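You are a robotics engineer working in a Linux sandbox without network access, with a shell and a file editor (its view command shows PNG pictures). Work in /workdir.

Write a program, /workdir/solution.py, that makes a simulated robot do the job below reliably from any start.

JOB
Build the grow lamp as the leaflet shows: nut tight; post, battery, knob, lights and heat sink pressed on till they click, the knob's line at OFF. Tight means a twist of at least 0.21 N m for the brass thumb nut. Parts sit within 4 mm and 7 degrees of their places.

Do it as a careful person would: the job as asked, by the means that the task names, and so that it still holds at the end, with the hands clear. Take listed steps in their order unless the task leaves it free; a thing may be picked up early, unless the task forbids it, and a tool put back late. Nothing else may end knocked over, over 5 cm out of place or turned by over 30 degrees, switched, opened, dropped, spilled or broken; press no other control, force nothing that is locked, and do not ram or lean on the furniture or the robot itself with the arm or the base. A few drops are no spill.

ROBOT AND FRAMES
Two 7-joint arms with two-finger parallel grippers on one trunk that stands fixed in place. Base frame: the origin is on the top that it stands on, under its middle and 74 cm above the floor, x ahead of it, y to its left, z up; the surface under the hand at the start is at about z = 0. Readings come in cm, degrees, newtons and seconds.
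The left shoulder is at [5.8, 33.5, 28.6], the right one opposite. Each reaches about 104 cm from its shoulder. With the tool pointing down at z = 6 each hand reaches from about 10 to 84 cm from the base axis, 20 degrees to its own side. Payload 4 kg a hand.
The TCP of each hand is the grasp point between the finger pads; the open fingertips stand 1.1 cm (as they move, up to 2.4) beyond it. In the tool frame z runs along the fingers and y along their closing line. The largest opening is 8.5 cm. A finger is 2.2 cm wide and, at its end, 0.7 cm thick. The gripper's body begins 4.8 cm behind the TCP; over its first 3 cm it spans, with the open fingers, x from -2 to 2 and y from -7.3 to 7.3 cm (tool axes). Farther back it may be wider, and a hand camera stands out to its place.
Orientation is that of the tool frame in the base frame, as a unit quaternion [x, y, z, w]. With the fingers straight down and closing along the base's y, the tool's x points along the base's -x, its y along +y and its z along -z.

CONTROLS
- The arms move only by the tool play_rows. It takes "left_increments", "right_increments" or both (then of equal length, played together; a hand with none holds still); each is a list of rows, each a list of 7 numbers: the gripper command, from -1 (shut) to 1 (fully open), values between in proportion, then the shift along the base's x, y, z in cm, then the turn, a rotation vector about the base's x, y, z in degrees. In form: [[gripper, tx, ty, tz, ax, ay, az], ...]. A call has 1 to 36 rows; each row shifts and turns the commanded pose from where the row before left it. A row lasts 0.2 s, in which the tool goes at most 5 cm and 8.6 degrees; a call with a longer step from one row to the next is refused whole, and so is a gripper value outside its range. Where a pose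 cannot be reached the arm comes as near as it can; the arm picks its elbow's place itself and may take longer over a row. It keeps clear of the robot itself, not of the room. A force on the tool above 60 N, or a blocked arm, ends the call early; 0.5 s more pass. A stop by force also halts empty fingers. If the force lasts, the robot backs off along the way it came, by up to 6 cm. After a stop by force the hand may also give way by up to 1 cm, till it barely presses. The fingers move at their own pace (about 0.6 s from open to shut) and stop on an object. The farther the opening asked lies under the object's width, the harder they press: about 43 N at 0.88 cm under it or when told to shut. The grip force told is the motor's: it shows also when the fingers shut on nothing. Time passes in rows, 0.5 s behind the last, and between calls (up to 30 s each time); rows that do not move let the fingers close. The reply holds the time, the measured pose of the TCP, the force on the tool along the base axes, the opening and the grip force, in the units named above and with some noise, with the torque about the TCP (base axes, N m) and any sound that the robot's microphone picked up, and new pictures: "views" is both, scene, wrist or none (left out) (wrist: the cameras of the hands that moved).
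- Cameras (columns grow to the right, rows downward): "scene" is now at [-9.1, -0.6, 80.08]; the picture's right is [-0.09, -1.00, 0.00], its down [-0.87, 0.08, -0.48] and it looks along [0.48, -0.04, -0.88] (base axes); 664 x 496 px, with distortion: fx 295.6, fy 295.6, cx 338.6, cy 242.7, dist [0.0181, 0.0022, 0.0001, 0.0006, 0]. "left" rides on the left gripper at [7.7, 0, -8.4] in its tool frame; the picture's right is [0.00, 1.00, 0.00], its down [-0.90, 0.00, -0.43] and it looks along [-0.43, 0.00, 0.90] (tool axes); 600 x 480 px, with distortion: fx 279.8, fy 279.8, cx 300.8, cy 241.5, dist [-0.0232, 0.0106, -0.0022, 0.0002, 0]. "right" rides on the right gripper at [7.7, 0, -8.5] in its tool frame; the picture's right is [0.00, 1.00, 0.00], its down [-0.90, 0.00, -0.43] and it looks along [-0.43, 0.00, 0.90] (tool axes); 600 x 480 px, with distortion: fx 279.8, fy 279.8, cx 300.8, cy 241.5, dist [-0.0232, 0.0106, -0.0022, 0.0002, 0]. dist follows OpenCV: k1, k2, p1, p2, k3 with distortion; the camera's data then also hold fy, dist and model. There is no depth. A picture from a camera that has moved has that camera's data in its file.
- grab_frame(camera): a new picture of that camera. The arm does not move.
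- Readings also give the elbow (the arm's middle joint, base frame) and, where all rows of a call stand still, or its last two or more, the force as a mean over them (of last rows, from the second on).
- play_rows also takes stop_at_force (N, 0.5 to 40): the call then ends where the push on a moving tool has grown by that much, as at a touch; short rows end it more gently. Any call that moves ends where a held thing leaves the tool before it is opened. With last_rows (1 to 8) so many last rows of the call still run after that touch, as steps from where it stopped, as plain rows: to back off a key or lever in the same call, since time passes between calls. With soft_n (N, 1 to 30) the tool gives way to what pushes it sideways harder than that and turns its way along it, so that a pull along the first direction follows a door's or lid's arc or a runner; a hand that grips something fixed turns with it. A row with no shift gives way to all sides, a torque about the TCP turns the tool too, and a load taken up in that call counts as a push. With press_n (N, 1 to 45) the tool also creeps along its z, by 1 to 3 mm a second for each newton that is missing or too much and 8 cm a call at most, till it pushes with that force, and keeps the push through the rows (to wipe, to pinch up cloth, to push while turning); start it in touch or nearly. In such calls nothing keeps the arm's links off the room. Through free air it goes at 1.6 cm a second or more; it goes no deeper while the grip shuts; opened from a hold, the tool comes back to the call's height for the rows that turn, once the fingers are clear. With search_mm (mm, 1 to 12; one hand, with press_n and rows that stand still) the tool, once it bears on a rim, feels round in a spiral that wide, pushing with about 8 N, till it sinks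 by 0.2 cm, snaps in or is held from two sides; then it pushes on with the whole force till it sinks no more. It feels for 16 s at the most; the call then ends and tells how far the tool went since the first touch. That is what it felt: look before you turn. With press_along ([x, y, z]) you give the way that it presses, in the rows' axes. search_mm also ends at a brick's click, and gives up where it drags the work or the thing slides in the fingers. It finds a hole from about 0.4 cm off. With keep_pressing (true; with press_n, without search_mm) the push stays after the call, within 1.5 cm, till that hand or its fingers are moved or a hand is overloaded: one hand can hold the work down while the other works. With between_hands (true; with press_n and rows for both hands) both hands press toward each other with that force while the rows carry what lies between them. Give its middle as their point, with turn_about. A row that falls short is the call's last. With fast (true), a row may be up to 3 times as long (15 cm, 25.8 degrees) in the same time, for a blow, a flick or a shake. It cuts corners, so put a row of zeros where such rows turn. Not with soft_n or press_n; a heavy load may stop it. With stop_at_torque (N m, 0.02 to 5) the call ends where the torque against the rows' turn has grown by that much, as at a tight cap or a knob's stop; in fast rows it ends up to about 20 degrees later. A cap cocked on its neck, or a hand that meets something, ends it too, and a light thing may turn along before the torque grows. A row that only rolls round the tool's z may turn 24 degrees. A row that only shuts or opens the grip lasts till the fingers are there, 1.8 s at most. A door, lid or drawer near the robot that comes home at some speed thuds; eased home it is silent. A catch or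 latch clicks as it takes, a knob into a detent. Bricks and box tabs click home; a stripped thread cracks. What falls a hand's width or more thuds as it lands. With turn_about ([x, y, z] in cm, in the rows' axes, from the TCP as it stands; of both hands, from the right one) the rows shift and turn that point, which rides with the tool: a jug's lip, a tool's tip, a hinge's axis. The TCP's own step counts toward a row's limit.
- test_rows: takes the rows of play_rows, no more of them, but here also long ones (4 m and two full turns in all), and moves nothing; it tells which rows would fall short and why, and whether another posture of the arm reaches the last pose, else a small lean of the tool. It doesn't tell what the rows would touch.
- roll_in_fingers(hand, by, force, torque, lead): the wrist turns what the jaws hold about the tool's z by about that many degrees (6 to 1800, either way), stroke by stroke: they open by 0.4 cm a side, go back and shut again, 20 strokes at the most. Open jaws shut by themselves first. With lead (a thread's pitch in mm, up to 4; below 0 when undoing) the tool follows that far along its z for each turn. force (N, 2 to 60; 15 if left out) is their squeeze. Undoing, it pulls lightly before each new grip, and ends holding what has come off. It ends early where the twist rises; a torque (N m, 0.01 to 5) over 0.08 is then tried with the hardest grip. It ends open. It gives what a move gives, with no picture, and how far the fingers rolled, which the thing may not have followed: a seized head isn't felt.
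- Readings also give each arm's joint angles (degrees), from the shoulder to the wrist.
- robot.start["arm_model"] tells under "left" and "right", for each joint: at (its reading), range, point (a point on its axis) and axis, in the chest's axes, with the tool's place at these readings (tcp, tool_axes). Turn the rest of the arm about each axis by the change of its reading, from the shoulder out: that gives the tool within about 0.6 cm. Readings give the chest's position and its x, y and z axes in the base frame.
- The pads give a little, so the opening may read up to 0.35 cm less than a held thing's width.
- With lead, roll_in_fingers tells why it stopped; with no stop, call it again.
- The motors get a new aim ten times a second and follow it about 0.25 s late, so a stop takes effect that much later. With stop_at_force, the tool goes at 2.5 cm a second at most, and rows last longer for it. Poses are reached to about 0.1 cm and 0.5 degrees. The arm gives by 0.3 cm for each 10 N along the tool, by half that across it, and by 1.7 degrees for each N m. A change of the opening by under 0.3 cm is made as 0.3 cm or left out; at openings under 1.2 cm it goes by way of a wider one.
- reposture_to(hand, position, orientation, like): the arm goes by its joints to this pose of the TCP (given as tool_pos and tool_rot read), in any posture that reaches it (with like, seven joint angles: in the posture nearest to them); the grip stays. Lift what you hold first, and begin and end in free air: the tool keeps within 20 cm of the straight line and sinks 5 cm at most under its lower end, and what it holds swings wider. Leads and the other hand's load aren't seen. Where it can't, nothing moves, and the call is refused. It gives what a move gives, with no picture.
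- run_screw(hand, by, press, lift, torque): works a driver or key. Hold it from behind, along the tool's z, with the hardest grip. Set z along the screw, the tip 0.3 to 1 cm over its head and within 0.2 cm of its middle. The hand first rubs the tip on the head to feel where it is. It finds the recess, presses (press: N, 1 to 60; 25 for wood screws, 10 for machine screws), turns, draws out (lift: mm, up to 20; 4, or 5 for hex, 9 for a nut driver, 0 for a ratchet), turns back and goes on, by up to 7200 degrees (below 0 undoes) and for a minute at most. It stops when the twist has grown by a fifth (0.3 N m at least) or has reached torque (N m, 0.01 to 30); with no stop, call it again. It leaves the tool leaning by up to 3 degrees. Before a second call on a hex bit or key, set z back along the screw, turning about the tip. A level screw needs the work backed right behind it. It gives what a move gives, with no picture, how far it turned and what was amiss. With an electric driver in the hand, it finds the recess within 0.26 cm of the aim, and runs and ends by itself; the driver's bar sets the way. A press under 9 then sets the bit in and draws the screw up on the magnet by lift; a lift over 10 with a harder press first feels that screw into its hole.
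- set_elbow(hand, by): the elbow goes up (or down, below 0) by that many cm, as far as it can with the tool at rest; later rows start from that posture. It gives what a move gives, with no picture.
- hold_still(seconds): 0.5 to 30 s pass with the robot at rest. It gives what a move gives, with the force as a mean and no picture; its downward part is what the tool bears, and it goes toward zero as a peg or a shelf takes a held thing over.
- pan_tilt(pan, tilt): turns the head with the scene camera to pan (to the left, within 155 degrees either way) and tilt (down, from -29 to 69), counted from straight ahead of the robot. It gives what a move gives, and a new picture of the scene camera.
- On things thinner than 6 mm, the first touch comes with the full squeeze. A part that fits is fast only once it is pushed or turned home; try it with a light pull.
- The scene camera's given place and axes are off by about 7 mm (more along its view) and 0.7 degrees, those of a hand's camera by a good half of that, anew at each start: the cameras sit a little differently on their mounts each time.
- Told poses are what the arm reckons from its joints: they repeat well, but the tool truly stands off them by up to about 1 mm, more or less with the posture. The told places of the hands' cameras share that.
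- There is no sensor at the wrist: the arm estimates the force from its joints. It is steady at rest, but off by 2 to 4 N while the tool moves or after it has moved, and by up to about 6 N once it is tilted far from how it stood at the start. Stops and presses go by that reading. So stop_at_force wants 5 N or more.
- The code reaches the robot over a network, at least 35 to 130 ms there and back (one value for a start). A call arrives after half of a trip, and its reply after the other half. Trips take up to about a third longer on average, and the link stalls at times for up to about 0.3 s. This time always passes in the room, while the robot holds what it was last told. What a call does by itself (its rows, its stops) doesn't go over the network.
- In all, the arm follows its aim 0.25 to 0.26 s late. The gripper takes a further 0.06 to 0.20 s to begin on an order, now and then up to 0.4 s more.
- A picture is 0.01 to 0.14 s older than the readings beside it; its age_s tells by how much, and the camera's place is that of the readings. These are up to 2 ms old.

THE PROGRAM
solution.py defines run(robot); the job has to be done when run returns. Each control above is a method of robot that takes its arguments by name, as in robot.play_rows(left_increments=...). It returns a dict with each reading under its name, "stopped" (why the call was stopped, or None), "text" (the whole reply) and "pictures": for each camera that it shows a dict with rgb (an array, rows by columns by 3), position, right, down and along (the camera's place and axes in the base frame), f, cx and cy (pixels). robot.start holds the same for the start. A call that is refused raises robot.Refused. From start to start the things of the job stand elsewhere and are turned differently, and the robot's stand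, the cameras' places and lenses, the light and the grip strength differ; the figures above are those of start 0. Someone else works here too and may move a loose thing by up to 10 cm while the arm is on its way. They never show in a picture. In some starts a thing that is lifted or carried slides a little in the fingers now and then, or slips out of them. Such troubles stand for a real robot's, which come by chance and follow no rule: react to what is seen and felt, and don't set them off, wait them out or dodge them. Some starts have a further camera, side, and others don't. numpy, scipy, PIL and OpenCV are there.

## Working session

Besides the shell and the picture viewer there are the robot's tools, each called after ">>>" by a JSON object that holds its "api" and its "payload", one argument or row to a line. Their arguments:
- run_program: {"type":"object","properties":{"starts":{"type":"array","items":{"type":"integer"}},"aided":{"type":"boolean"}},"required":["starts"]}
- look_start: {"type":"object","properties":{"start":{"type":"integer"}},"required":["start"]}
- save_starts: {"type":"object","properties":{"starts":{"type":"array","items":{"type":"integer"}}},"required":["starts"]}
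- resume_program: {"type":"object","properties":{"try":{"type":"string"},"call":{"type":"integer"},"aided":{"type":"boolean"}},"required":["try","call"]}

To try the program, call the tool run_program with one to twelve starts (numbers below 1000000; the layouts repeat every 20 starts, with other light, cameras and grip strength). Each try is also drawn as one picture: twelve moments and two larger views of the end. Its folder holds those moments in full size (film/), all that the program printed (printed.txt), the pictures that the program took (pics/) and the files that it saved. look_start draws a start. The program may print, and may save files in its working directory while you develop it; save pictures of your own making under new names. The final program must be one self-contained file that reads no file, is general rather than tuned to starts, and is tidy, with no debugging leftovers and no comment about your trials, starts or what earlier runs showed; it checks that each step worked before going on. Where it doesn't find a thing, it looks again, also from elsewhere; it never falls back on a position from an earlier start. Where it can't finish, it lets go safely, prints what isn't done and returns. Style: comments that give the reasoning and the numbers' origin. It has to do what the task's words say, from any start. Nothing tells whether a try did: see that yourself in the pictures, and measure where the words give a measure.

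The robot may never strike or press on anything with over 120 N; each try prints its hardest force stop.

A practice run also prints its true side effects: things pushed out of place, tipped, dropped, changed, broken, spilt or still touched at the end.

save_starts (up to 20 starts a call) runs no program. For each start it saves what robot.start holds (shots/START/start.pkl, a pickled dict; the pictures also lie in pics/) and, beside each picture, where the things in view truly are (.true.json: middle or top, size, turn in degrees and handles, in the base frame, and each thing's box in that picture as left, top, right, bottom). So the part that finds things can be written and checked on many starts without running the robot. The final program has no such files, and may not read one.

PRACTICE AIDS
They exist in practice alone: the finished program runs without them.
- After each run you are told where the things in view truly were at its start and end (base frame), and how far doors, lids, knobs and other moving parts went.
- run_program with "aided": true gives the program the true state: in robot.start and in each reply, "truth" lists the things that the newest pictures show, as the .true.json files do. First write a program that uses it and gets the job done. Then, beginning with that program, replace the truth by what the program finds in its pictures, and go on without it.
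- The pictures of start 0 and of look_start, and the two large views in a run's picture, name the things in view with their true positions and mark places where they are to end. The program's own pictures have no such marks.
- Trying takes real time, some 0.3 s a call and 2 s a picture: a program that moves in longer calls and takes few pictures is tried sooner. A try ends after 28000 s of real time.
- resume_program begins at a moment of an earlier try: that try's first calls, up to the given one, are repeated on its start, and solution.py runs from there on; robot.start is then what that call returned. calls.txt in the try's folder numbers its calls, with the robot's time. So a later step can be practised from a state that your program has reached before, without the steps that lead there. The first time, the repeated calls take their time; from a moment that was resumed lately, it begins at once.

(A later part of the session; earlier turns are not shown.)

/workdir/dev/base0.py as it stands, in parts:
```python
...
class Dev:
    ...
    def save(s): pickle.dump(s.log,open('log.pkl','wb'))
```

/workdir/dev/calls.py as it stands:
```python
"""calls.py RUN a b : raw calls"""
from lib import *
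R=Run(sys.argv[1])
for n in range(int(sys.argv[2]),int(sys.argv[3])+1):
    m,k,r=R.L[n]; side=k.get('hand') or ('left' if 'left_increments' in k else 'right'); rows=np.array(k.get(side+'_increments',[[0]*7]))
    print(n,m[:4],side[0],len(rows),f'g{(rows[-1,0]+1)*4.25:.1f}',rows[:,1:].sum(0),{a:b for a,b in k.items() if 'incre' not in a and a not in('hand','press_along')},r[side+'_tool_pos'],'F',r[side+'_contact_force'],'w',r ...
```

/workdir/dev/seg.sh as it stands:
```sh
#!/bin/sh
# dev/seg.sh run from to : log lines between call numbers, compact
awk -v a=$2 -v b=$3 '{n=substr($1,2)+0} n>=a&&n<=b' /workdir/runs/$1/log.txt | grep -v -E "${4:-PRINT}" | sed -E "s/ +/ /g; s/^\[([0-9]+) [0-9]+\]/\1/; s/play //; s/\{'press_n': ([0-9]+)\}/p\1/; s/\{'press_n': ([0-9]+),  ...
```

```bash
cd /workdir; sh dev/seg.sh 038_start58 0 400 | cut -c1-200
```

```text
0 DROPS {'blue light': 0.7857839246333755 'post': 0.34599525147399846 'head': 0.7220659678827321 'x': 0}
2 repo l {} [42.61 33.76 30.08] F [-0.1 -0.7 -0.2] w 8.52
29 repo l {} [31.53 -3.95 26.99] F [-0.3 0.6 0.0] w 8.52
35 gains right [0.92 0.93 0.92]
35 gains left [0.83 0.85 0.86]
35 search foot 8 [26.91 -1.53 2.03] y-179.3 t1.0 s0.59 T[27.0 -1.7 2.3] y-179 t0
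35 calib right 0.65 [-0.27 0.06 0.47 -0.12 0.3 0.01]
35 calib left 0.71 [0.66 0.09 -0.05 -0.19 -0.43 -0.18]
35 search yellow tray 14 [28.58 28.4 1.65] y-90.1 t1.2 s0.67 | [28.77 28.34 1.74] y89.5 t1.8 s0.60 T[28.6 28.4 1.7] y-90 t0(old)
35 search grey tray 14 [29.22 -30.02 0.74] y-87.7 t0.3 s0.80 | [28.89 -29.86 0.79] y94.0 t1.2 s0.33 T[29.2 -30.0 0.7] y-88 t0(old)
35 search leaflet 14 [53.01 -1.95 13.47] y-90.1 t1.0 s0.86 | [52.97 -6.49 13.31] y-89.9 t0.1 s0.71 T[55.5 -2.0 13.3] y-90 t0(old)
35 search head 14 [36.73 -29.65 1.4] y-87.8 t0.4 s0.69 | [36.73 -29.64 1.02] y-87.8 t178.7 s0.49 T[36.7 -29.6 1.4] y-88 t0
35 search post 14 [30.66 22.93 8.74] y0.1 t0.4 s0.62 T[30.5 22.9 8.7] y-90 t0
35 search heat sink 14 [28.39 -30.07 1.59] y92.2 t0.3 s0.70 | [29.53 -29.77 2.53] y-87.8 t90.5 s0.44 T[28.4 -30.0 1.6] y-88 t0
35 search saucer 14 [35.75 32.97 1.35] y-0.2 t0.2 s0.79 | [36.14 32.95 1.43] y-0.2 t179.8 s0.40 T[35.6 32.9 1.4] y-90 t0
35 search battery 14 [20.56 21.57 1.7] y89.9 t0.3 s0.83 T[20.5 21.5 1.8] y-90 t0
35 search knob 14 [26.93 34.07 1.31] y-92.2 t0.1 s0.74 | [26.93 34.07 1.13] y0.3 t179.9 s0.64 T[26.8 33.9 1.3] y-90 t0
35 search nut 14 [20.6 28.57 0.99] y-0.2 t0.0 s0.66 | [20.58 28.57 1.33] y0.0 t180.0 s0.61 T[20.6 28.5 1.1] y-90 t0
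35 search red light 14 [25.49 -20.7 1.4] y-1.0 t0.1 s0.85 | [25.15 -20.99 1.65] y128.9 t59.0 s0.54 T[25.5 -20.6 1.5] y-59 t0
35 search blue light 14 [22.88 -31.46 1.4] y3.0 t0.1 s0.78 | [22.49 -31.83 1.65] y131.6 t58.9 s0.51 T[22.8 -31.5 1.5] y-171 t1
35 search white light 14 [18.11 -41.57 1.52] y0.6 t0.1 s0.79 | [17.64 -41.76 1.69] y112.3 t59.0 s0.60 T[18.0 -41.6 1.5] y150 t0
35 search spacer 14 [20.71 34.67 0.88] y-0.9 t0.0 s0.65 T[20.6 34.5 0.8] y-90 t0
37 repo l {} [33.01 49.42 27.03] F [0.1 0.3 0.2] w 8.52
41 foot 2 FAIL [27.01 -1.85 2.3] y-178.6 t0.3 s0.07 T[22.8 6.0 2.3] y-180 t0
46 foot 2 FAIL [26.94 -2.11 2.42] y-176.0 t0.0 s0.03 T[22.8 6.0 2.3] y-180 t0
46 == PLAN saucer left direct cost 1.2 slant 0 open 9.6
49 repo l {} [37.97 56.98 27.01] F [-0.1 0.7 -1.4] w 8.52
51 saucer 1 ok [35.83 32.9 1.54] y-0.1 t0.2 s0.84 T[35.6 32.9 1.4] y-90 t0
53 saucer 1 ok [35.86 32.87 1.56] y-0.2 t0.2 s0.84 T[35.6 32.9 1.4] y-90 t0
53 saucer 2 ok [35.85 32.89 1.57] y-0.6 t0.2 s0.83 T[35.6 32.9 1.4] y-90 t0
56 held [35.96 32.82 2.51] y-0.6 t0.3 s0.81 tool [-0.01 0.15 1.06] T[35.7 32.8 2.3] y-90 t0
58 held [27.43 -6.66 4.59] y-14.7 t0.0 s0.85 tool [-0.01 0.15 1.06] T[27.2 -6.6 4.4] y-105 t0
58 foot 1 FAIL [26.94 -1.66 2.23] y-179.1 t0.2 s0.08 T[22.8 6.0 2.3] y-180 t0
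64 search foot 3 [22.89 6.18 1.69] y179.9 t0.9 s0.69 T[22.8 6.0 2.3] y-180 t0
66 held [23.22 1.17 4.6] y-17.1 t4.8 s0.69 tool [-0.07 0.25 0.95] T[23.0 1.2 4.4] y-111 t7
66 foot 1 ok [22.94 6.01 2.3] y179.6 t0.5 s0.64 T[22.8 6.0 2.3] y-180 t0
68 held [21.48 4.08 3.55] y-17.3 t1.4 s0.65 tool [-0.07 0.26 0.95] T[21.2 4.0 3.4] y-112 t5
68 foot 2 ok [23.08 5.94 2.44] y-180.0 t0.4 s0.71 T[22.8 6.0 2.3] y-180 t0
68 lined [21.56 4.13 3.17]
70 l {'press_n': 8.0} [21.62 4.12 3.56] F [0.3 1.8 6.6] w 7.56
71 l {'press_n': 12.0 'search_mm': 3} the left tool went since the first touch: [0.05 -0.09 -0.02] [21.66 4.0 3.52] F [0.0 1.5 5.8] w 7.44
72 l {'press_n': 10.0} [21.63 3.96 3.5] F [-1.0 -0.9 10.5] w 7.44
75 held [23.21 1.05 4.28] y-17.7 t0.6 s0.51 tool [-0.18 0.18 0.91] T[23.1 0.9 4.3] y-114 t8
75 foot 1 ok [23.01 5.95 2.42] y179.9 t0.2 s0.77 T[22.8 6.0 2.3] y-180 t0
77 held [21.67 3.89 3.78] y-18.7 t5.9 s0.82 tool [-0.13 0.37 0.71] T[21.4 3.9 3.6] y-114 t7
77 foot 2 ok [23.01 5.94 2.42] y179.9 t0.3 s0.74 T[22.8 6.0 2.3] y-180 t0
79 held [21.48 3.95 3.63] y-19.3 t0.8 s0.86 tool [-0.14 0.38 0.72] T[21.2 4.0 3.5] y-114 t1
79 foot 3 ok [23.02 5.93 2.41] y179.9 t0.3 s0.71 T[22.8 6.0 2.3] y-180 t0
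79 lined [21.51 4.19 2.99]
81 l {'press_n': 13.0} [21.47 4.2 4.03] F [-3.3 3.9 12.3] w 7.44
82 l {'press_n': 12.0 'search_mm': 3} the left tool went since the first touch: [-0.23 0.7 -0.31] [21.21 4.87 3.74] F [-2.1 4.3 7.5] w 7.44
83 l {'press_n': 10.0} [21.21 4.88 3.72] F [-2.7 3.1 9.6] w 7.44
84 !! SETBACK in insert it does not go in
84 !! SETBACK in put_away there is no place to leave it
84 !! SETBACK in put_away there is no place to leave it
84 !! SETBACK in put_away there is no place to leave it
84 !! SETBACK in put_away there is no place to leave it
84 !! SETBACK in put_away there is no place to leave it
84 !! SETBACK in put_away there is no place to leave it
84 !! SETBACK in put_away there is no place to leave it
84 !! SETBACK in put_away there is no place to leave it
84 !! SETBACK in put_away there is no place to leave it
84 !! SETBACK in put_away there is no place to leave it
84 !! SETBACK in put_away there is no place to leave it
84 !! SETBACK in put_away there is no place to leave it
84 !! SETBACK in put_away there is no place to leave it
84 !! SETBACK in put_away there is no place to leave it
84 !! SETBACK in put_away there is no place to leave it
84 !! SETBACK in put_away there is no place to leave it
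85 l {}  the force on the tool changed by as much as was asked; the commanded pose now lies on the row's line as far along as the tool got [21.2 4.9 3.71] F [-0.2 0.9 1.5] w 7.4
85 MOVE ENDED [21.26 4.86 2.55] [21.2 4.9 3.71] [75.5 38.2 19.9 117.2 -17.3 41.5 -79.2]
```

```bash
cd /workdir; cat src/30_vision.py
```

```text
# ---------------------------------------------------------------- vision

# The ranges of log(red / green), log(blue / green) and log brightness that each
# material takes under the room's lights, in a camera that shows its own hand as HAND_GREY.
HAND_GREY = np.float32([56, 55.5, 57.5])
TOE = 14        # with this added, sRGB values are a plain power of the light
PALETTE = {
    'olive': ((-0.17, -0.03), (-0.11, 0.0), (3.9, 4.85)),
    'clay': ((0.42, 0.66), (-0.6, -0.2), (3.8, 5.0)),
    'white': ((-0.05, 0.09), (-0.25, 0.04), (5.25, 5.6)),
    'shaded': ((-0.06, 0.14), (-0.36, 0.06), (4.7, 5.6)),       # the side of a white thing
    'red': ((0.7, 1.6), (-0.25, 0.08), (3.9, 5.2)),
    'line': ((0.14, 1.6), (-0.18, 0.08), (4.2, 5.5)),           # red, blurred with white
    'blue': ((-0.7, -0.15), (0.4, 1.0), (4.0, 5.2)),
    'label': ((-0.7, -0.05), (0.15, 1.0), (4.3, 5.4)),          # blue, blurred with white
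    'paper': ((-0.08, 0.1), (-0.1, 0.1), (4.4, 5.6)),
    'steel': ((-0.08, 0.1), (-0.15, 0.1), (4.4, 5.6)),          # where it mirrors the ceiling
    'black': ((-0.12, 0.16), (-0.5, 0.18), (2.0, 4.25)),
    'dark': ((-0.06, 0.18), (-0.55, 0.16), (3.0, 4.6)),
    'green': ((-0.8, -0.28), (-0.78, -0.35), (4.0, 5.15)),
    'brass': ((0.12, 0.45), (-2.6, -0.85), (3.9, 5.3)),
    'wood': ((0.14, 0.4), (-0.6, -0.2), (4.3, 5.35)),
    'cream': ((-0.03, 0.12), (-0.6, -0.15), (4.6, 5.6)),
    'glowing': ((-0.05, 0.12), (-0.6, 0.04), (5.0, 5.6)),       # cream that faces the light
    'yellow': ((0.07, 0.22), (-0.85, -0.62), (4.6, 5.35)),
    'grey': ((-0.08, 0.04), (-0.04, 0.07), (4.8, 5.35)),
}


def likeness(tones, colour, shade=0.0):
    """How well pixels fit a colour of the palette, which may be darker by shade, from 0 to 1."""
    low, high = np.float32(PALETTE[colour]).T
    miss = (tones - np.clip(tones, low - np.float32(shade * Z), high)) / np.float32([0.05, 0.07, 0.15])
    return np.exp(-(miss ** 2).sum(2) / 2)


@dataclass(eq=False)
class Body:
    """A shape at a pose: in the base frame, or in the tool's if it rides with the hand."""
    shape: Shape
    pose: np.ndarray
    in_hand: bool = False
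    score: float = 0.0


def score_of(body):
    return body.score


def middle_of(body):
    return apply(body.pose, body.shape.middle)


def lowest(body):
    return (body.shape.corners @ body.pose[2, :3]).min() + body.pose[2, 3]


def squared(body, normal):
    """The body turned about its middle to lie true against a face with that normal
    (the table, a finger's pad), if that takes less than 8 degrees."""
    own = normal @ body.pose[:3, :3]
    R = body.pose[:3, :3] @ turn_onto(np.where(np.abs(own) < 0.14, 0, own), own)
    return Body(body.shape, frame(middle_of(body) - R @ body.shape.middle, R), body.in_hand, body.score)


def rolled(body, angle):
    """The body in the same place, turned about its own x."""
    R = body.pose[:3, :3] @ turn(angle * X)
    return Body(body.shape, frame(middle_of(body) - R @ body.shape.middle, R), body.in_hand, body.score)


def laid(shape, R, place):
    """The pose of a shape turned by R that lies with its middle over the place."""
    return frame(place - (R @ shape.middle) * [1, 1, 0] - (shape.corners @ R[2]).min() * Z, R)


def settled(body):
    """A body that touches down nearly upright, once it has been let go."""
    R = turn_onto(body.pose[:3, 2], Z) @ body.pose[:3, :3]
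    return Body(body.shape, laid(body.shape, R, np.r_[middle_of(body)[:2], lowest(body)]))


def on_table(body):
    return Body(body.shape, frame(body.pose[:3, 3] * [1, 1, 0], turn(heading(body.pose[:3, 0]) * Z)))


def sample(image, pixels, mode=cv2.INTER_LINEAR):
    return cv2.remap(image, pixels.astype(np.float32), None, mode, borderMode=cv2.BORDER_REPLICATE)


def told_camera(picture):
    u, _, vt = np.linalg.svd(np.c_[picture['right'], picture['down'], picture['along']])
    return frame(picture['position'], u @ vt)


class View:
    """One picture of a hand's camera, with the tool's pose and what may hide things."""

    def __init__(self, arm, reply):
        picture = reply['pictures'][arm.side]
        self.arm, self.lens = arm, picture
        self.told = told_camera(picture)
        self.width = round(reply[arm.side + '_width'], 1)
        self.held, self.blockers = [arm.held] if arm.held else [], []
        self.forget()

    def forget(self):
        """Frees the maps that a search has made."""
        self._likeness, self._grain = {}, {}

    @property
    def soft(self):
        return cv2.GaussianBlur(self.lens['rgb'].astype(np.float32), (0, 0), 0.7)

    @cached_property
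    def tones(self):
        """The picture in the palette's terms, without its camera's cast and exposure."""
        raw = self.soft
        rgb = (raw + TOE) * self.arm.gains - TOE
        # A clipped channel tells only the least that it is: it is taken for the strongest.
        rgb += np.clip((raw - 245) / 8, 0, 1) * (rgb.max(2, keepdims=True) - rgb)
        log = np.log(np.clip(rgb, 0, 255) + 8)
        return np.dstack([log[..., 0] - log[..., 1], log[..., 2] - log[..., 1], log.mean(2)])

    @cached_property
    def slopes(self):
        return [cv2.Sobel(self.soft, -1, dx, 1 - dx, scale=1 / 8) for dx in (1, 0)]

    @cached_property
    def level(self):
        return cv2.GaussianBlur(self.soft.mean(2), (0, 0), 2.5) + 25

    @property
    def camera(self):
        return self.told @ self.arm.correction

    @property
    def tool(self):
        return self.told @ inverse(self.arm.told_mount)

    def place(self, body):
        return self.tool @ body.pose if body.in_hand else body.pose

    def pixels(self, Q):
        """Pixels of points in the camera's frame (OpenCV's lens model)."""
        k1, k2, p1, p2, _ = map(float, self.lens['dist'])
        z = np.maximum(Q[..., 2], 0.5)
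        x, y = np.clip(Q[..., 0] / z, -3, 3), np.clip(Q[..., 1] / z, -3, 3)
        r = x * x + y * y
        s = 1 + k1 * r + k2 * r * r
        u = self.lens['f'] * (x * s + 2 * p1 * x * y + p2 * (r + 2 * x * x)) + self.lens['cx']
        v = self.lens['fy'] * (y * s + p1 * (r + 2 * y * y) + 2 * p2 * x * y) + self.lens['cy']
        return np.stack([u, v], -1)

    def within(self, uv, border=4):
        h, w = self.lens['rgb'].shape[:2]
        u, v = uv[..., 0], uv[..., 1]
        return (u > border) & (v > border) & (u < w - 1 - border) & (v < h - 1 - border)

    def unblocked(self, points, body=None):
        """Which points (base frame) neither the hand nor another known thing hides."""
        eye = self.camera[:3, 3]
        clear = np.ones(len(points), bool)
        for other in [Body(gripper(self.width), np.eye(4), True)] + self.blockers:
            if body is not None and other.shape is body.shape:
                continue
            back = inverse(self.place(other))
            # Edges close to another outline are spoilt by the blur; what is held
            # touches the fingers and can spare no margin.
            margin = -0.03 if body is not None and body.in_hand or not other.in_hand else 0.15
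            clear[clear] = ~other.shape.hides(apply(back, points[clear]), apply(back, eye), margin)
        return clear

    @cached_property
    def open_pixels(self):
        """1 where the picture shows more than the hand and what it holds."""
        h, w = self.lens['rgb'].shape[:2]
        v, u = np.mgrid[3:h:6, 3:w:6].reshape(2, -1)
        rays = np.c_[(u - self.lens['cx']) / self.lens['f'], (v - self.lens['cy']) / self.lens['fy'], np.ones(len(u))]
        hidden = np.zeros(len(rays), bool)
        for body in [Body(gripper(self.width), np.eye(4))] + self.held:
            T = inverse(body.pose) @ self.arm.mount
            hidden |= body.shape.hides(apply(T, 30 * rays), T[:3, 3], 0.3)
        return cv2.resize(np.float32(~hidden).reshape(len(range(3, h, 6)), -1), (w, h))

    def likeness(self, colour):
        if colour not in self._likeness:
            self._likeness[colour] = likeness(self.tones, colour)
        return self._likeness[colour]

    def grain(self, blur):
        """The edges' directions as a field of doubled angles, in which the two sides
        of a line add up and the speckle of a cloth cancels."""
        if blur not in self._grain:
            gx, gy = self.slopes
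            field = np.dstack([(gy * gy - gx * gx).sum(2), (-2 * gx * gy).sum(2)])
            field /= ((gx * gx + gy * gy).sum(2) + (1.5 * EDGE_CONTRAST * self.level) ** 2)[..., None]
            self._grain[blur] = cv2.GaussianBlur(field, (0, 0), blur) * math.hypot(1, blur / 2)
        return self._grain[blur]

    def shown(self, body):
        """Indices of the body's edge samples that are in sight."""
        T, P = self.place(body), body.shape.edges[0]
        eye = apply(inverse(T), self.camera[:3, 3])
        Q = apply(inverse(self.camera) @ T, P)
        index = np.flatnonzero(facing(body.shape.edges, eye) & self.within(self.pixels(Q)) & (Q[:, 2] > 2))
        index = index[~body.shape.hides(P[index], eye)]
        return index[self.unblocked(apply(T, P[index]), body)]

    def trace(self, body, index, reach):
        """Looks across each edge sample for the picture's edge, within about reach
        pixels.  Gives the samples (camera frame), the pixel normals, the offsets
        found, their strengths (0 to 1) and the pixel length each one stands for."""
        T = inverse(self.camera) @ self.place(body)
        Q = apply(T, body.shape.edges[0][index])
        uv = self.pixels(Q)
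        along = self.pixels(Q + body.shape.edges[1][index] @ T[:3, :3].T) - uv
        length = np.linalg.norm(along, axis=1)
        along = unit(along)
        across = along[:, ::-1] * [1, -1]
        steps = np.arange(-math.ceil(4 * reach) - 1, math.ceil(4 * reach) + 2) / 2
        sums = [0, 0]
        for slide in (-1.5, 0, 1.5):
            grid = (uv + slide * along)[:, None] + steps[:, None] * across[:, None]
            for k in (0, 1):
                sums[k] = sums[k] + sample(self.slopes[k], grid, cv2.INTER_CUBIC) / 3
        rise, drift = (np.linalg.norm(sums[0] * d[:, None, :1] + sums[1] * d[:, None, 1:], axis=2)
                       for d in (across, along))
        contrast = np.maximum(rise - drift, 0) / sample(self.level, grid)
        strength = contrast ** 2 / (contrast ** 2 + EDGE_CONTRAST ** 2)
        peak = (rise[:, 1:-1] >= rise[:, :-2]) & (rise[:, 1:-1] > rise[:, 2:])
        merit = peak * (strength * np.sqrt(contrast) * np.exp(-(steps / reach) ** 2 / 2))[:, 1:-1]
        rows, k = np.arange(len(Q)), merit.argmax(1) + 1
        a, b, c = rise[rows, k - 1], rise[rows, k], rise[rows, k + 1]
        offset = steps[k] + 0.25 * np.clip((a - c) / (a - 2 * b + c - 1e-9), -1, 1)
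        return Q, across, offset, strength[rows, k] * peak[rows, k - 1], length

    def pull(self, body, index, reach):
        """The edges' pull on the body, as weighted least-squares rows: the gradient
        of each offset by its point (camera frame), the points, and the offsets."""
        Q, across, offset, strength, length = self.trace(body, index, reach)
        g = np.c_[across, -(across * Q[:, :2]).sum(1) / Q[:, 2]] * self.lens['f'] / Q[:, 2:]
        # An edge is good to about half a pixel, and errs alike over some ten pixels.
        w = np.sqrt(strength * np.minimum(length / 10, 1) / (1 + (2 * offset / reach) ** 2)) / 0.5
        return g * w[:, None], Q, offset * w


EDGE_CONTRAST = 0.02        # slope per pixel, as a share of the brightness: twice the grain
# The reaches, in pixels, by which a fit closes in:
FINE = (2.5, 2, 1.5, 1.2, 1.2)
COARSE = (5, 4, 3, 2, 2, 1.5, 1.2, 1.2)
WIDE = (10, 8, 7, 6) + COARSE       # from near by, this doesn't catch on the wrong side of a thin wall


def pose_rows(view, body, g, Q):
    """Rows for a shift and turn of the body in its parent's axes."""
    M = view.arm.mount if body.in_hand else view.camera
    g = g @ M[:3, :3].T
    return np.c_[g, np.radians(np.cross(apply(M, Q) - body.pose[:3, 3], g))]


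def fit(body, views, sigma, reaches=FINE):
    """The body moved onto its edges in the views.  sigma is how well its pose was
    known: three shifts and three turns in its parent's axes."""
    body, start = Body(body.shape, body.pose, body.in_hand), body.pose
    prior = 1 / np.maximum(sigma, 1e-4) ** 2
    for n, reach in enumerate(reaches):
        if n % 3 == 0:
            indices = [view.shown(body) for view in views]
        H = np.diag(prior)
        b = -prior * offset(start, body.pose)
        for view, index in zip(views, indices):
            if len(index):
                g, Q, r = view.pull(body, index, reach)
                J = pose_rows(view, body, g, Q)
                H, b = H + J.T @ J, b + J.T @ r
        body.pose = nudged(body.pose, np.linalg.solve(H, b))
    body.score = agreement(body, views, indices)
    return body


def agreement(body, views, indices):
    """The share of the edges in sight that the pictures bear out."""
    found, sought = 0.0, 10.0
    for view, index in zip(views, indices):
        if len(index):
            _, _, offset, strength, length = view.trace(body, index, 1.2)
            found += (length * strength * np.exp(-(offset / 1.2) ** 2 / 2)).sum()
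            sought += length.sum()
    return found / sought


def balance(arm, views):
    """Sets the camera's gains by its own hand, a grey card that every picture shows."""
    logs = np.log(np.vstack([view.soft[view.open_pixels == 0] for view in views]) + TOE)
    level = logs.mean(1, keepdims=True)
    arm.gains = (HAND_GREY + TOE) / np.exp(np.median(logs - level, axis=0) + np.median(level))


def calibrate(arm, foot, views):
    """Corrects the camera's place on its hand (told to about 0.4 cm and 0.4 degrees)
    till the views agree on the foot."""
    foot = on_table(foot)
    start = foot.pose
    prior = 1 / np.r_[0.4, 0.4, 0.6, 0.5, 0.5, 0.5, 2, 2, 0.02, 0.02, 0.02, 5] ** 2
    for n, reach in enumerate((8, 6, 5) + COARSE):
        if n % 3 == 0:
            indices = [view.shown(foot) for view in views]
        H, b = np.diag(prior), -prior * np.r_[offset(np.eye(4), arm.correction), offset(start, foot.pose)]
        for view, index in zip(views, indices):
            if len(index):
                # Blur takes half a pixel off a dark outline, so that from 33 cm the foot
                # looks 0.2 cm farther off than it is; this goes with the distance squared.
                seeming = Body(foot.shape, shifted(foot.pose, -0.2 * (view.camera[2, 3] / 33) ** 2 * Z))
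                g, Q, r = view.pull(seeming, index, reach)
                J = np.c_[-g, -np.radians(np.cross(Q, g)), pose_rows(view, foot, g, Q)]
                H, b = H + J.T @ J, b + J.T @ r
        step = np.linalg.solve(H, b)
        arm.correction = arm.correction @ nudged(np.eye(4), step[:6])
        foot.pose = nudged(foot.pose, step[6:])
    return agreement(foot, views, indices)
```

View /workdir/runs/038_start58/film.png

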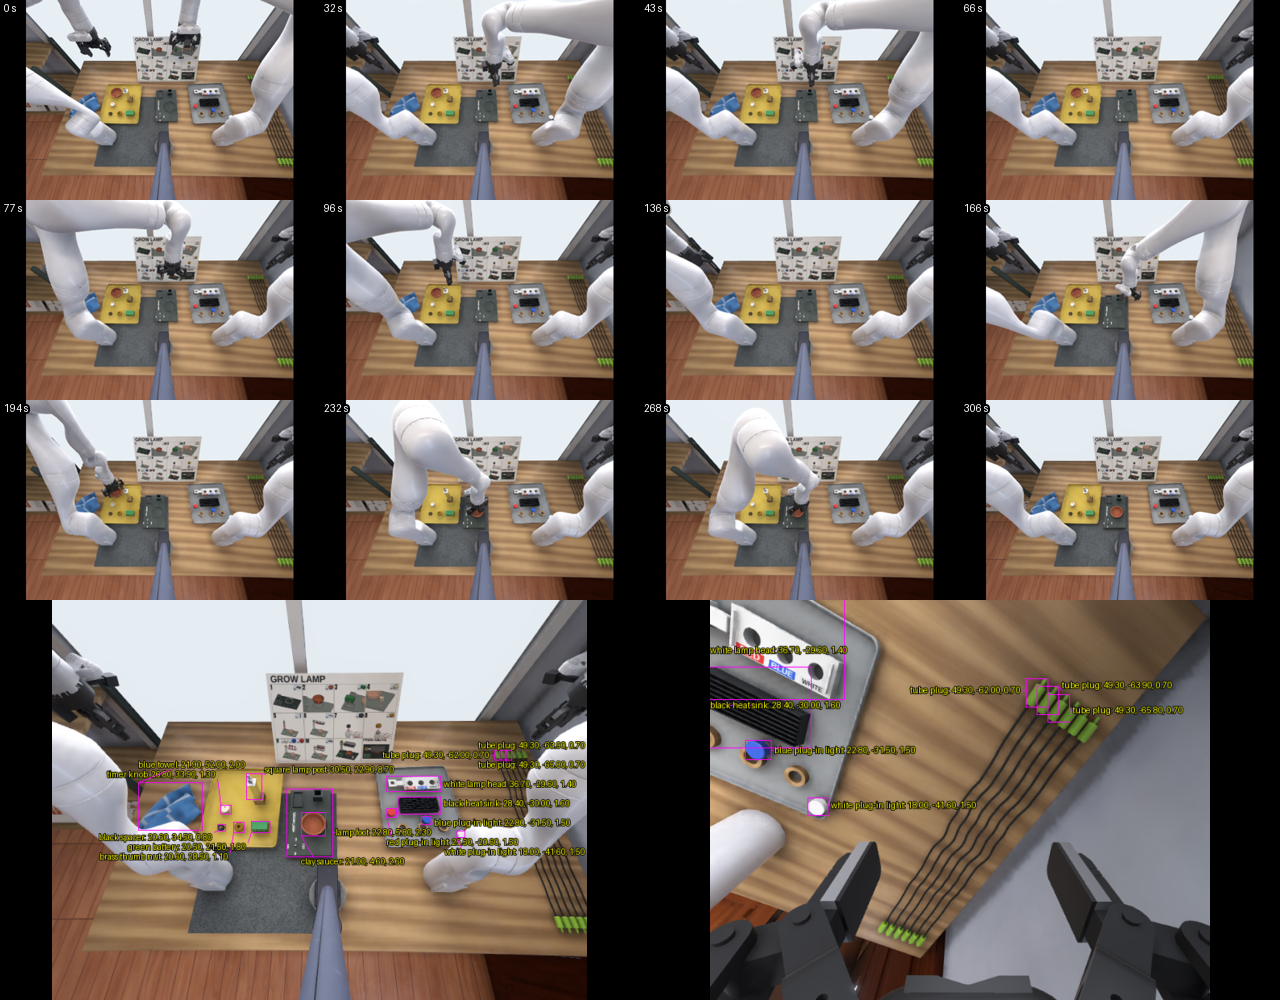

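```bash
cd /workdir; ls runs/038_start58/pics | tail -12; cat src/50_arm.py
```

```text
086_left.json
086_left.png
088_left.json
088_left.png
090_left.json
090_left.png
099_left.json
099_left.png
101_left.json
101_left.png
103_left.json
103_left.png


# ---------------------------------------------------------------- the arms

UPPER_ARM, FOREARM, HAND = 42.1, 31.45, 30.95       # link lengths in arm_model
NEAREST, FARTHEST = 25.5, 72.0      # wrist from shoulder, a little inside the elbow's range
ARMS_APART = 12.5       # between the arms' axes; the robot stops them at about 11
ARM_GIRTH = 8.0         # the links' radius, and 3 cm to spare
OPEN = 8.5
GIVE = 0.05                         # cm by which a pressing arm's order leads it, per newton


class Setback(Exception):
    """A step went wrong in a way that another look and try may mend."""


class Lost(Setback):
    """A thing is not to be found anywhere on the table, or lies where no finger reaches."""


def yaw_and_lean(R):
    """A tool orientation as a yaw followed by a lean (a level rotation vector)."""
    lean = unit(np.cross(R[:, 2], Z)) * angle_between(-R[:, 2], Z)
    return heading((turn(-lean) @ R @ DOWN)[:, 0]), lean


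def apart(A, B, cm, degrees):
    d = offset(A, B)
    return bool(np.linalg.norm(d[:3]) > cm or np.linalg.norm(d[3:]) > degrees)


class Arm:
    """One arm with its hand and camera."""

    def __init__(self, robot, side):
        self.robot, self.side, self.reply = robot, side, robot.start
        self.sign = 1 if side == 'right' else -1        # the arms are mirror images
        self.shoulder = np.array([6.0, -33.0 * self.sign, robot.start['chest position'][2]])
        self.told_mount = inverse(self.pose) @ told_camera(robot.start['pictures'][side])
        self.mounts_read = 0
        self.correction = np.eye(4)     # the true camera in the frame of the told one
        self.gains = np.ones(3, np.float32)     # for its red, green and blue
        self.order = self.pose          # the commanded pose, to which the rows add
        self.opening = OPEN
        self.held, self.held_width = None, 0.0      # the body in the fingers
        self.clicks = 0
        self.trail = []                 # the way by which it came to its last stop
        self.rest = frame([38, -57 * self.sign, 27], aim(-150 * self.sign))     # beyond the trays
        self.neighbour = self.bones(self.rest) * [1, -1, 1]     # the other arm, at its rest
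        self.corner = np.array([np.inf, -np.inf])       # of window and wall, once it is known

    @property
    def pose(self):
        R = Rotation.from_quat(self.reply[self.side + '_tool_rot']).as_matrix()
        return frame(self.reply[self.side + '_tool_pos'], R)

    @property
    def width(self):
        return self.reply[self.side + '_width']

    @property
    def upward_force(self):
        return self.reply[self.side + '_contact_force'][2]

    @property
    def joints(self):
        return np.array(self.reply[self.side + '_joint angles'])

    @property
    def mount(self):
        return self.told_mount @ self.correction

    def polar(self, T):
        """Bearing, level distance and height of the wrist, from the shoulder."""
        d = T[:3, 3] - HAND * T[:3, 2] - self.shoulder
        return heading(d), math.hypot(d[0], d[1]), d[2]

    def twist(self, T):
        """About where the last joint stands at a pose; it ends at 175 either way."""
        return wrap(180 + self.sign * (yaw_and_lean(T[:3, :3])[0] - self.polar(T)[0]))

    def posture(self, T):
        """The joint angles of a pose with the elbow straight up."""
        bearing, out, up = self.polar(T)
        span = np.clip(math.hypot(out, up), 12, UPPER_ARM + FOREARM - 0.01)
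        bend = math.acos((span ** 2 - UPPER_ARM ** 2 - FOREARM ** 2) / (2 * UPPER_ARM * FOREARM))
        dip = math.atan2(out, up) - math.asin(FOREARM * math.sin(bend) / span)
        M = (turn(bearing * Z) @ turn(math.degrees(dip + bend) * Y)).T @ T[:3, :3]
        roll = heading(M[:, 2])
        M = turn(-roll * Z) @ M
        return np.array([self.sign * bearing, math.degrees(dip), 0, math.degrees(bend), -self.sign * roll,
                         heading(M[[2, 0], 2]), wrap(180 - self.sign * heading(M[1, [1, 0]]))])

    def bones(self, T):
        """Points along the arm's axis at a pose, from the shoulder to the gripper's body."""
        bearing, dip = self.posture(T)[:2] * [self.sign, 1]
        elbow = self.shoulder + turn(bearing * Z) @ turn(dip * Y) @ (UPPER_ARM * Z)
        joints = np.array([self.shoulder, elbow, apply(T, -HAND * Z), apply(T, -10 * Z)])
        return np.linspace(joints[:-1], joints[1:], 8).reshape(-1, 3)

    def leeway(self, T):
        """How far a pose is inside the arm's reach, and clear of the other arm and the room.
        The tool must not lean out past the forearm's line either: there the wrist turns
        over, after which the arm can hold the tool upright only with its elbow hanging."""
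        span, bones = math.hypot(*self.polar(T)[1:]), self.bones(T)
        return min(span - NEAREST, FARTHEST - span, cdist(bones, self.neighbour).min() - ARMS_APART,
                   ((self.corner - bones[:, :2]) * [1, -1]).min() - ARM_GIRTH, (110 - abs(self.posture(T)[4])) / 10)

    def strain(self, T):
        """What a pose costs: nothing in the middle of the joints' ranges, more near
        their ends or with the upper arm plumb, infinite out of reach."""
        _, out, up = self.polar(T)
        if not NEAREST <= math.hypot(out, up) <= FARTHEST or out < 12:
            return np.inf
        q, leeway = self.posture(T), self.leeway(T)
        twist = max(abs(self.twist(T)), abs(q[6]))
        if twist > 150 or abs(q[5]) > 108 or leeway < 0:
            return np.inf
        return (max(0, twist - 120) / 60 + max(0, 8 - q[1]) / 10 + max(0, 3.5 - leeway) / 5
                + max(0, 20 - abs(q[5])) / 20)

    def swing(self, A, B, bulge, straighten):
        """Poses from A to B along which the wrist circles the shoulder and the last joint
        keeps off its ends.  Midway the path bulges forward, and the tool may straighten up."""
        ends = []
        for T in (A, B):
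            bearing, out, up = self.polar(T)
            yaw = bearing + self.sign * (self.twist(T) - 180)
            ends.append(np.r_[bearing, out, up, yaw, yaw_and_lean(T[:3, :3])[1]])
        change = np.abs(ends[1] - ends[0])
        steps = max((np.linalg.norm(B[:3, 3] - A[:3, 3]) + 2 * abs(bulge)) / 2.5,
                    (change[3] + np.linalg.norm(change[4:])) / 8, 18 * straighten)
        poses = []
        for share in np.linspace(0, 1, int(steps) + 2):
            bearing, out, up, yaw, *lean = ends[0] + share * (ends[1] - ends[0])
            midway = math.sqrt(4 * share * (1 - share))
            wrist = self.shoulder + turn(bearing * Z) @ [out, 0, up] + bulge * midway * X
            poses.append(frame(wrist + HAND * turn(lean) @ -Z, turn(np.multiply(lean, 1 - straighten * midway ** 2)) @ aim(yaw)))
        return poses

    def row(self, step=np.zeros(6)):
        return [self.opening / 4.25 - 1, *map(float, step)]

    def take(self, reply):
        self.reply = reply
        self.clicks += any(line.startswith('heard') and 'snap' in line
                           for line in reply['text'].splitlines())
        return reply

    def play(self, rows, **options):
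        return self.take(self.robot.play_rows(**{self.side + '_increments': rows}, **options))

    def move(self, path, step=4.5, **options):
        """Follows the poses.  Gives False if it was stopped or fell short."""
        rows, ends = [], []
        for A, B in zip([self.order] + path, path):
            d = offset(A, B)
            n = int(max(np.linalg.norm(d[:3]) / step, np.linalg.norm(d[3:]) / 8.4)) + 1
            rows += [self.row(d / n)] * n
            ends += [nudged(A, d * (i + 1) / n) for i in range(n)]
        for i in range(0, len(rows), 36):
            stopped = self.play(rows[i:i + 36], **options)['stopped']
            goal = ends[i:i + 36][-1]
            if stopped or apart(goal, self.pose, 1.0, 4):
                self.order = self.pose
                self.trail = ends[:np.argmin([np.linalg.norm(offset(T, self.pose)) for T in ends])]
                return False
            # The arm ends some 0.3 mm off its order, anew each time; an offset that
            # lasts means that the order was misjudged, as it is after a press.
            self.order = nudged(goal, offset(goal, self.pose) * (1 if apart(goal, self.pose, 0.17, 1) else 0.25))
        return True

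    def fingers(self, opening):
        self.opening = min(opening, OPEN)
        self.play([self.row()])

    def press(self, force, rows=7, **options):
        """Pushes straight down with that force, and stays pushing."""
        stopped = self.play([self.row()] * rows, press_n=float(force), press_along=[0, 0, -1], **options)['stopped']
        felt = 0 if stopped else np.clip(self.upward_force, 0, force)
        self.order = shifted(self.pose, -GIVE * felt * Z)

    def yield_to_sides(self):
        """Takes off the sideways load that a search may leave."""
        if np.hypot(*self.reply[self.side + '_contact_force'][:2]) > 6:
            self.press(10, soft_n=4)

    def shove(self, by):
        """Orders the pressing tool that much deeper."""
        self.order = shifted(self.order, -by * Z)
        if self.play([self.row(np.r_[-by * Z, 0, 0, 0])])['stopped']:
            self.order = self.pose

    def repose(self):
        """Puts the elbow back up, with the tool ending where it is."""
        self.take(self.robot.reposture_to(
            hand=self.side, position=self.order[:3, 3].tolist(), like=self.posture(self.order).tolist(),
            orientation=Rotation.from_matrix(self.order[:3, :3]).as_quat().tolist()))

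    def look(self):
        """A picture at rest.  The camera's place on the hand is averaged over all of
        them, as each reading of the tool is off by some 0.3 mm."""
        self.play([self.row()], views='wrist')
        view = View(self, self.reply)
        self.mounts_read += 1
        reading = inverse(self.pose) @ view.told
        self.told_mount = nudged(self.told_mount, offset(self.told_mount, reading) / self.mounts_read)
        return view
```

```bash
cd /workdir; python -c "
from PIL import Image
ims=[Image.open(f'runs/038_start58/pics/{n}_left.png') for n in ('088','090','099','101','103')]
W=Image.new('RGB',(1800,960))
for i,im in enumerate(ims): W.paste(im,((i%3)*600,(i//3)*480))
W.resize((1500,800)).save('view/a.png')"; python dev/calls.py 038_start58 68 86 2>&1 | cut -c1-220 | head -50
```

```text
68 play l 1 g0.0 [0. 0. 0. 0. 0. 0.] {'views': 'wrist'} [21.41, 4.22, 4.52] F [0.4, 0.4, -0.3] w 7.56 35.4 
69 play l 1 g0.0 [ 0.15 -0.1  -0.73  1.14  0.53 -0.08] {'stop_at_force': 15} [21.53, 4.09, 3.72] F [0.2, 1.8, -0.7] w 7.56 35.4 
70 play l 7 g0.0 [0. 0. 0. 0. 0. 0.] {'press_n': 8.0} [21.62, 4.12, 3.56] F [0.3, 1.8, 6.6] w 7.56 35.9 
71 play l 7 g0.0 [0. 0. 0. 0. 0. 0.] {'press_n': 12.0, 'search_mm': 3} [21.66, 4.0, 3.52] F [0.0, 1.5, 5.8] w 7.44 39.3 
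72 play l 7 g0.0 [0. 0. 0. 0. 0. 0.] {'press_n': 10.0} [21.63, 3.96, 3.5] F [-1.0, -0.9, 10.5] w 7.44 39.2 
73 play l 3 g0.0 [0. 0. 2. 0. 0. 0.] {} [21.63, 4.01, 5.18] F [-0.3, 0.4, -1.2] w 7.44 39.2 
74 play l 6 g0.0 [ 1.72 -2.87  0.03  0.12  0.1  -1.99] {} [23.31, 1.2, 5.23] F [-1.2, 0.5, 0.0] w 7.44 39.4 
75 play l 1 g0.0 [0. 0. 0. 0. 0. 0.] {'views': 'wrist'} [23.3, 1.21, 5.23] F [-1.1, 0.6, -0.1] w 7.44 38.8 
76 play l 4 g0.0 [-1.72  2.97 -0.69  0.39 -0.19 -0.03] {} [21.61, 4.2, 4.52] F [0.2, 0.2, -0.8] w 7.44 39.1 
77 play l 1 g0.0 [0. 0. 0. 0. 0. 0.] {'views': 'wrist'} [21.61, 4.2, 4.53] F [0.2, 0.2, -0.8] w 7.44 38.9 
78 play l 1 g0.0 [-0.12  0.05 -0.15  5.45  2.47 -0.03] {} [21.45, 4.2, 4.43] F [-0.3, 1.4, 0.5] w 7.44 38.5 
79 play l 1 g0.0 [0. 0. 0. 0. 0. 0.] {'views': 'wrist'} [21.44, 4.22, 4.42] F [-0.3, 1.5, 0.6] w 7.44 39.0 
80 play l 1 g0.0 [ 0.02 -0.01 -0.75  0.65  0.17  0.08] {'stop_at_force': 15} [21.45, 4.21, 4.04] F [-1.8, 3.7, 11.5] w 7.44 38.7 
81 play l 7 g0.0 [0. 0. 0. 0. 0. 0.] {'press_n': 13.0} [21.47, 4.2, 4.03] F [-3.3, 3.9, 12.3] w 7.44 39.3 
82 play l 7 g0.0 [0. 0. 0. 0. 0. 0.] {'press_n': 12.0, 'search_mm': 3} [21.21, 4.87, 3.74] F [-2.1, 4.3, 7.5] w 7.44 37.9 
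83 play l 7 g0.0 [0. 0. 0. 0. 0. 0.] {'press_n': 10.0} [21.21, 4.88, 3.72] F [-2.7, 3.1, 9.6] w 7.44 38.3 
84 play l 3 g0.0 [0.   0.   1.98 0.   0.   0.  ] {} [21.26, 4.86, 5.44] F [0.5, 0.7, -0.7] w 7.44 38.1 
85 play l 6 g0.0 [ 0.    0.   -2.89  0.    0.    0.  ] {'stop_at_force': 7} [21.2, 4.9, 3.71] F [-0.2, 0.9, 1.5] w 7.4 38.5 stopped in row 5 (left hand): the force on the tool changed 
86 play l 1 g8.5 [0. 0. 0. 0. 0. 0.] {} [21.32, 4.87, 3.77] F [-1.2, 2.2, 2.0] w 8.56 0.0 
```

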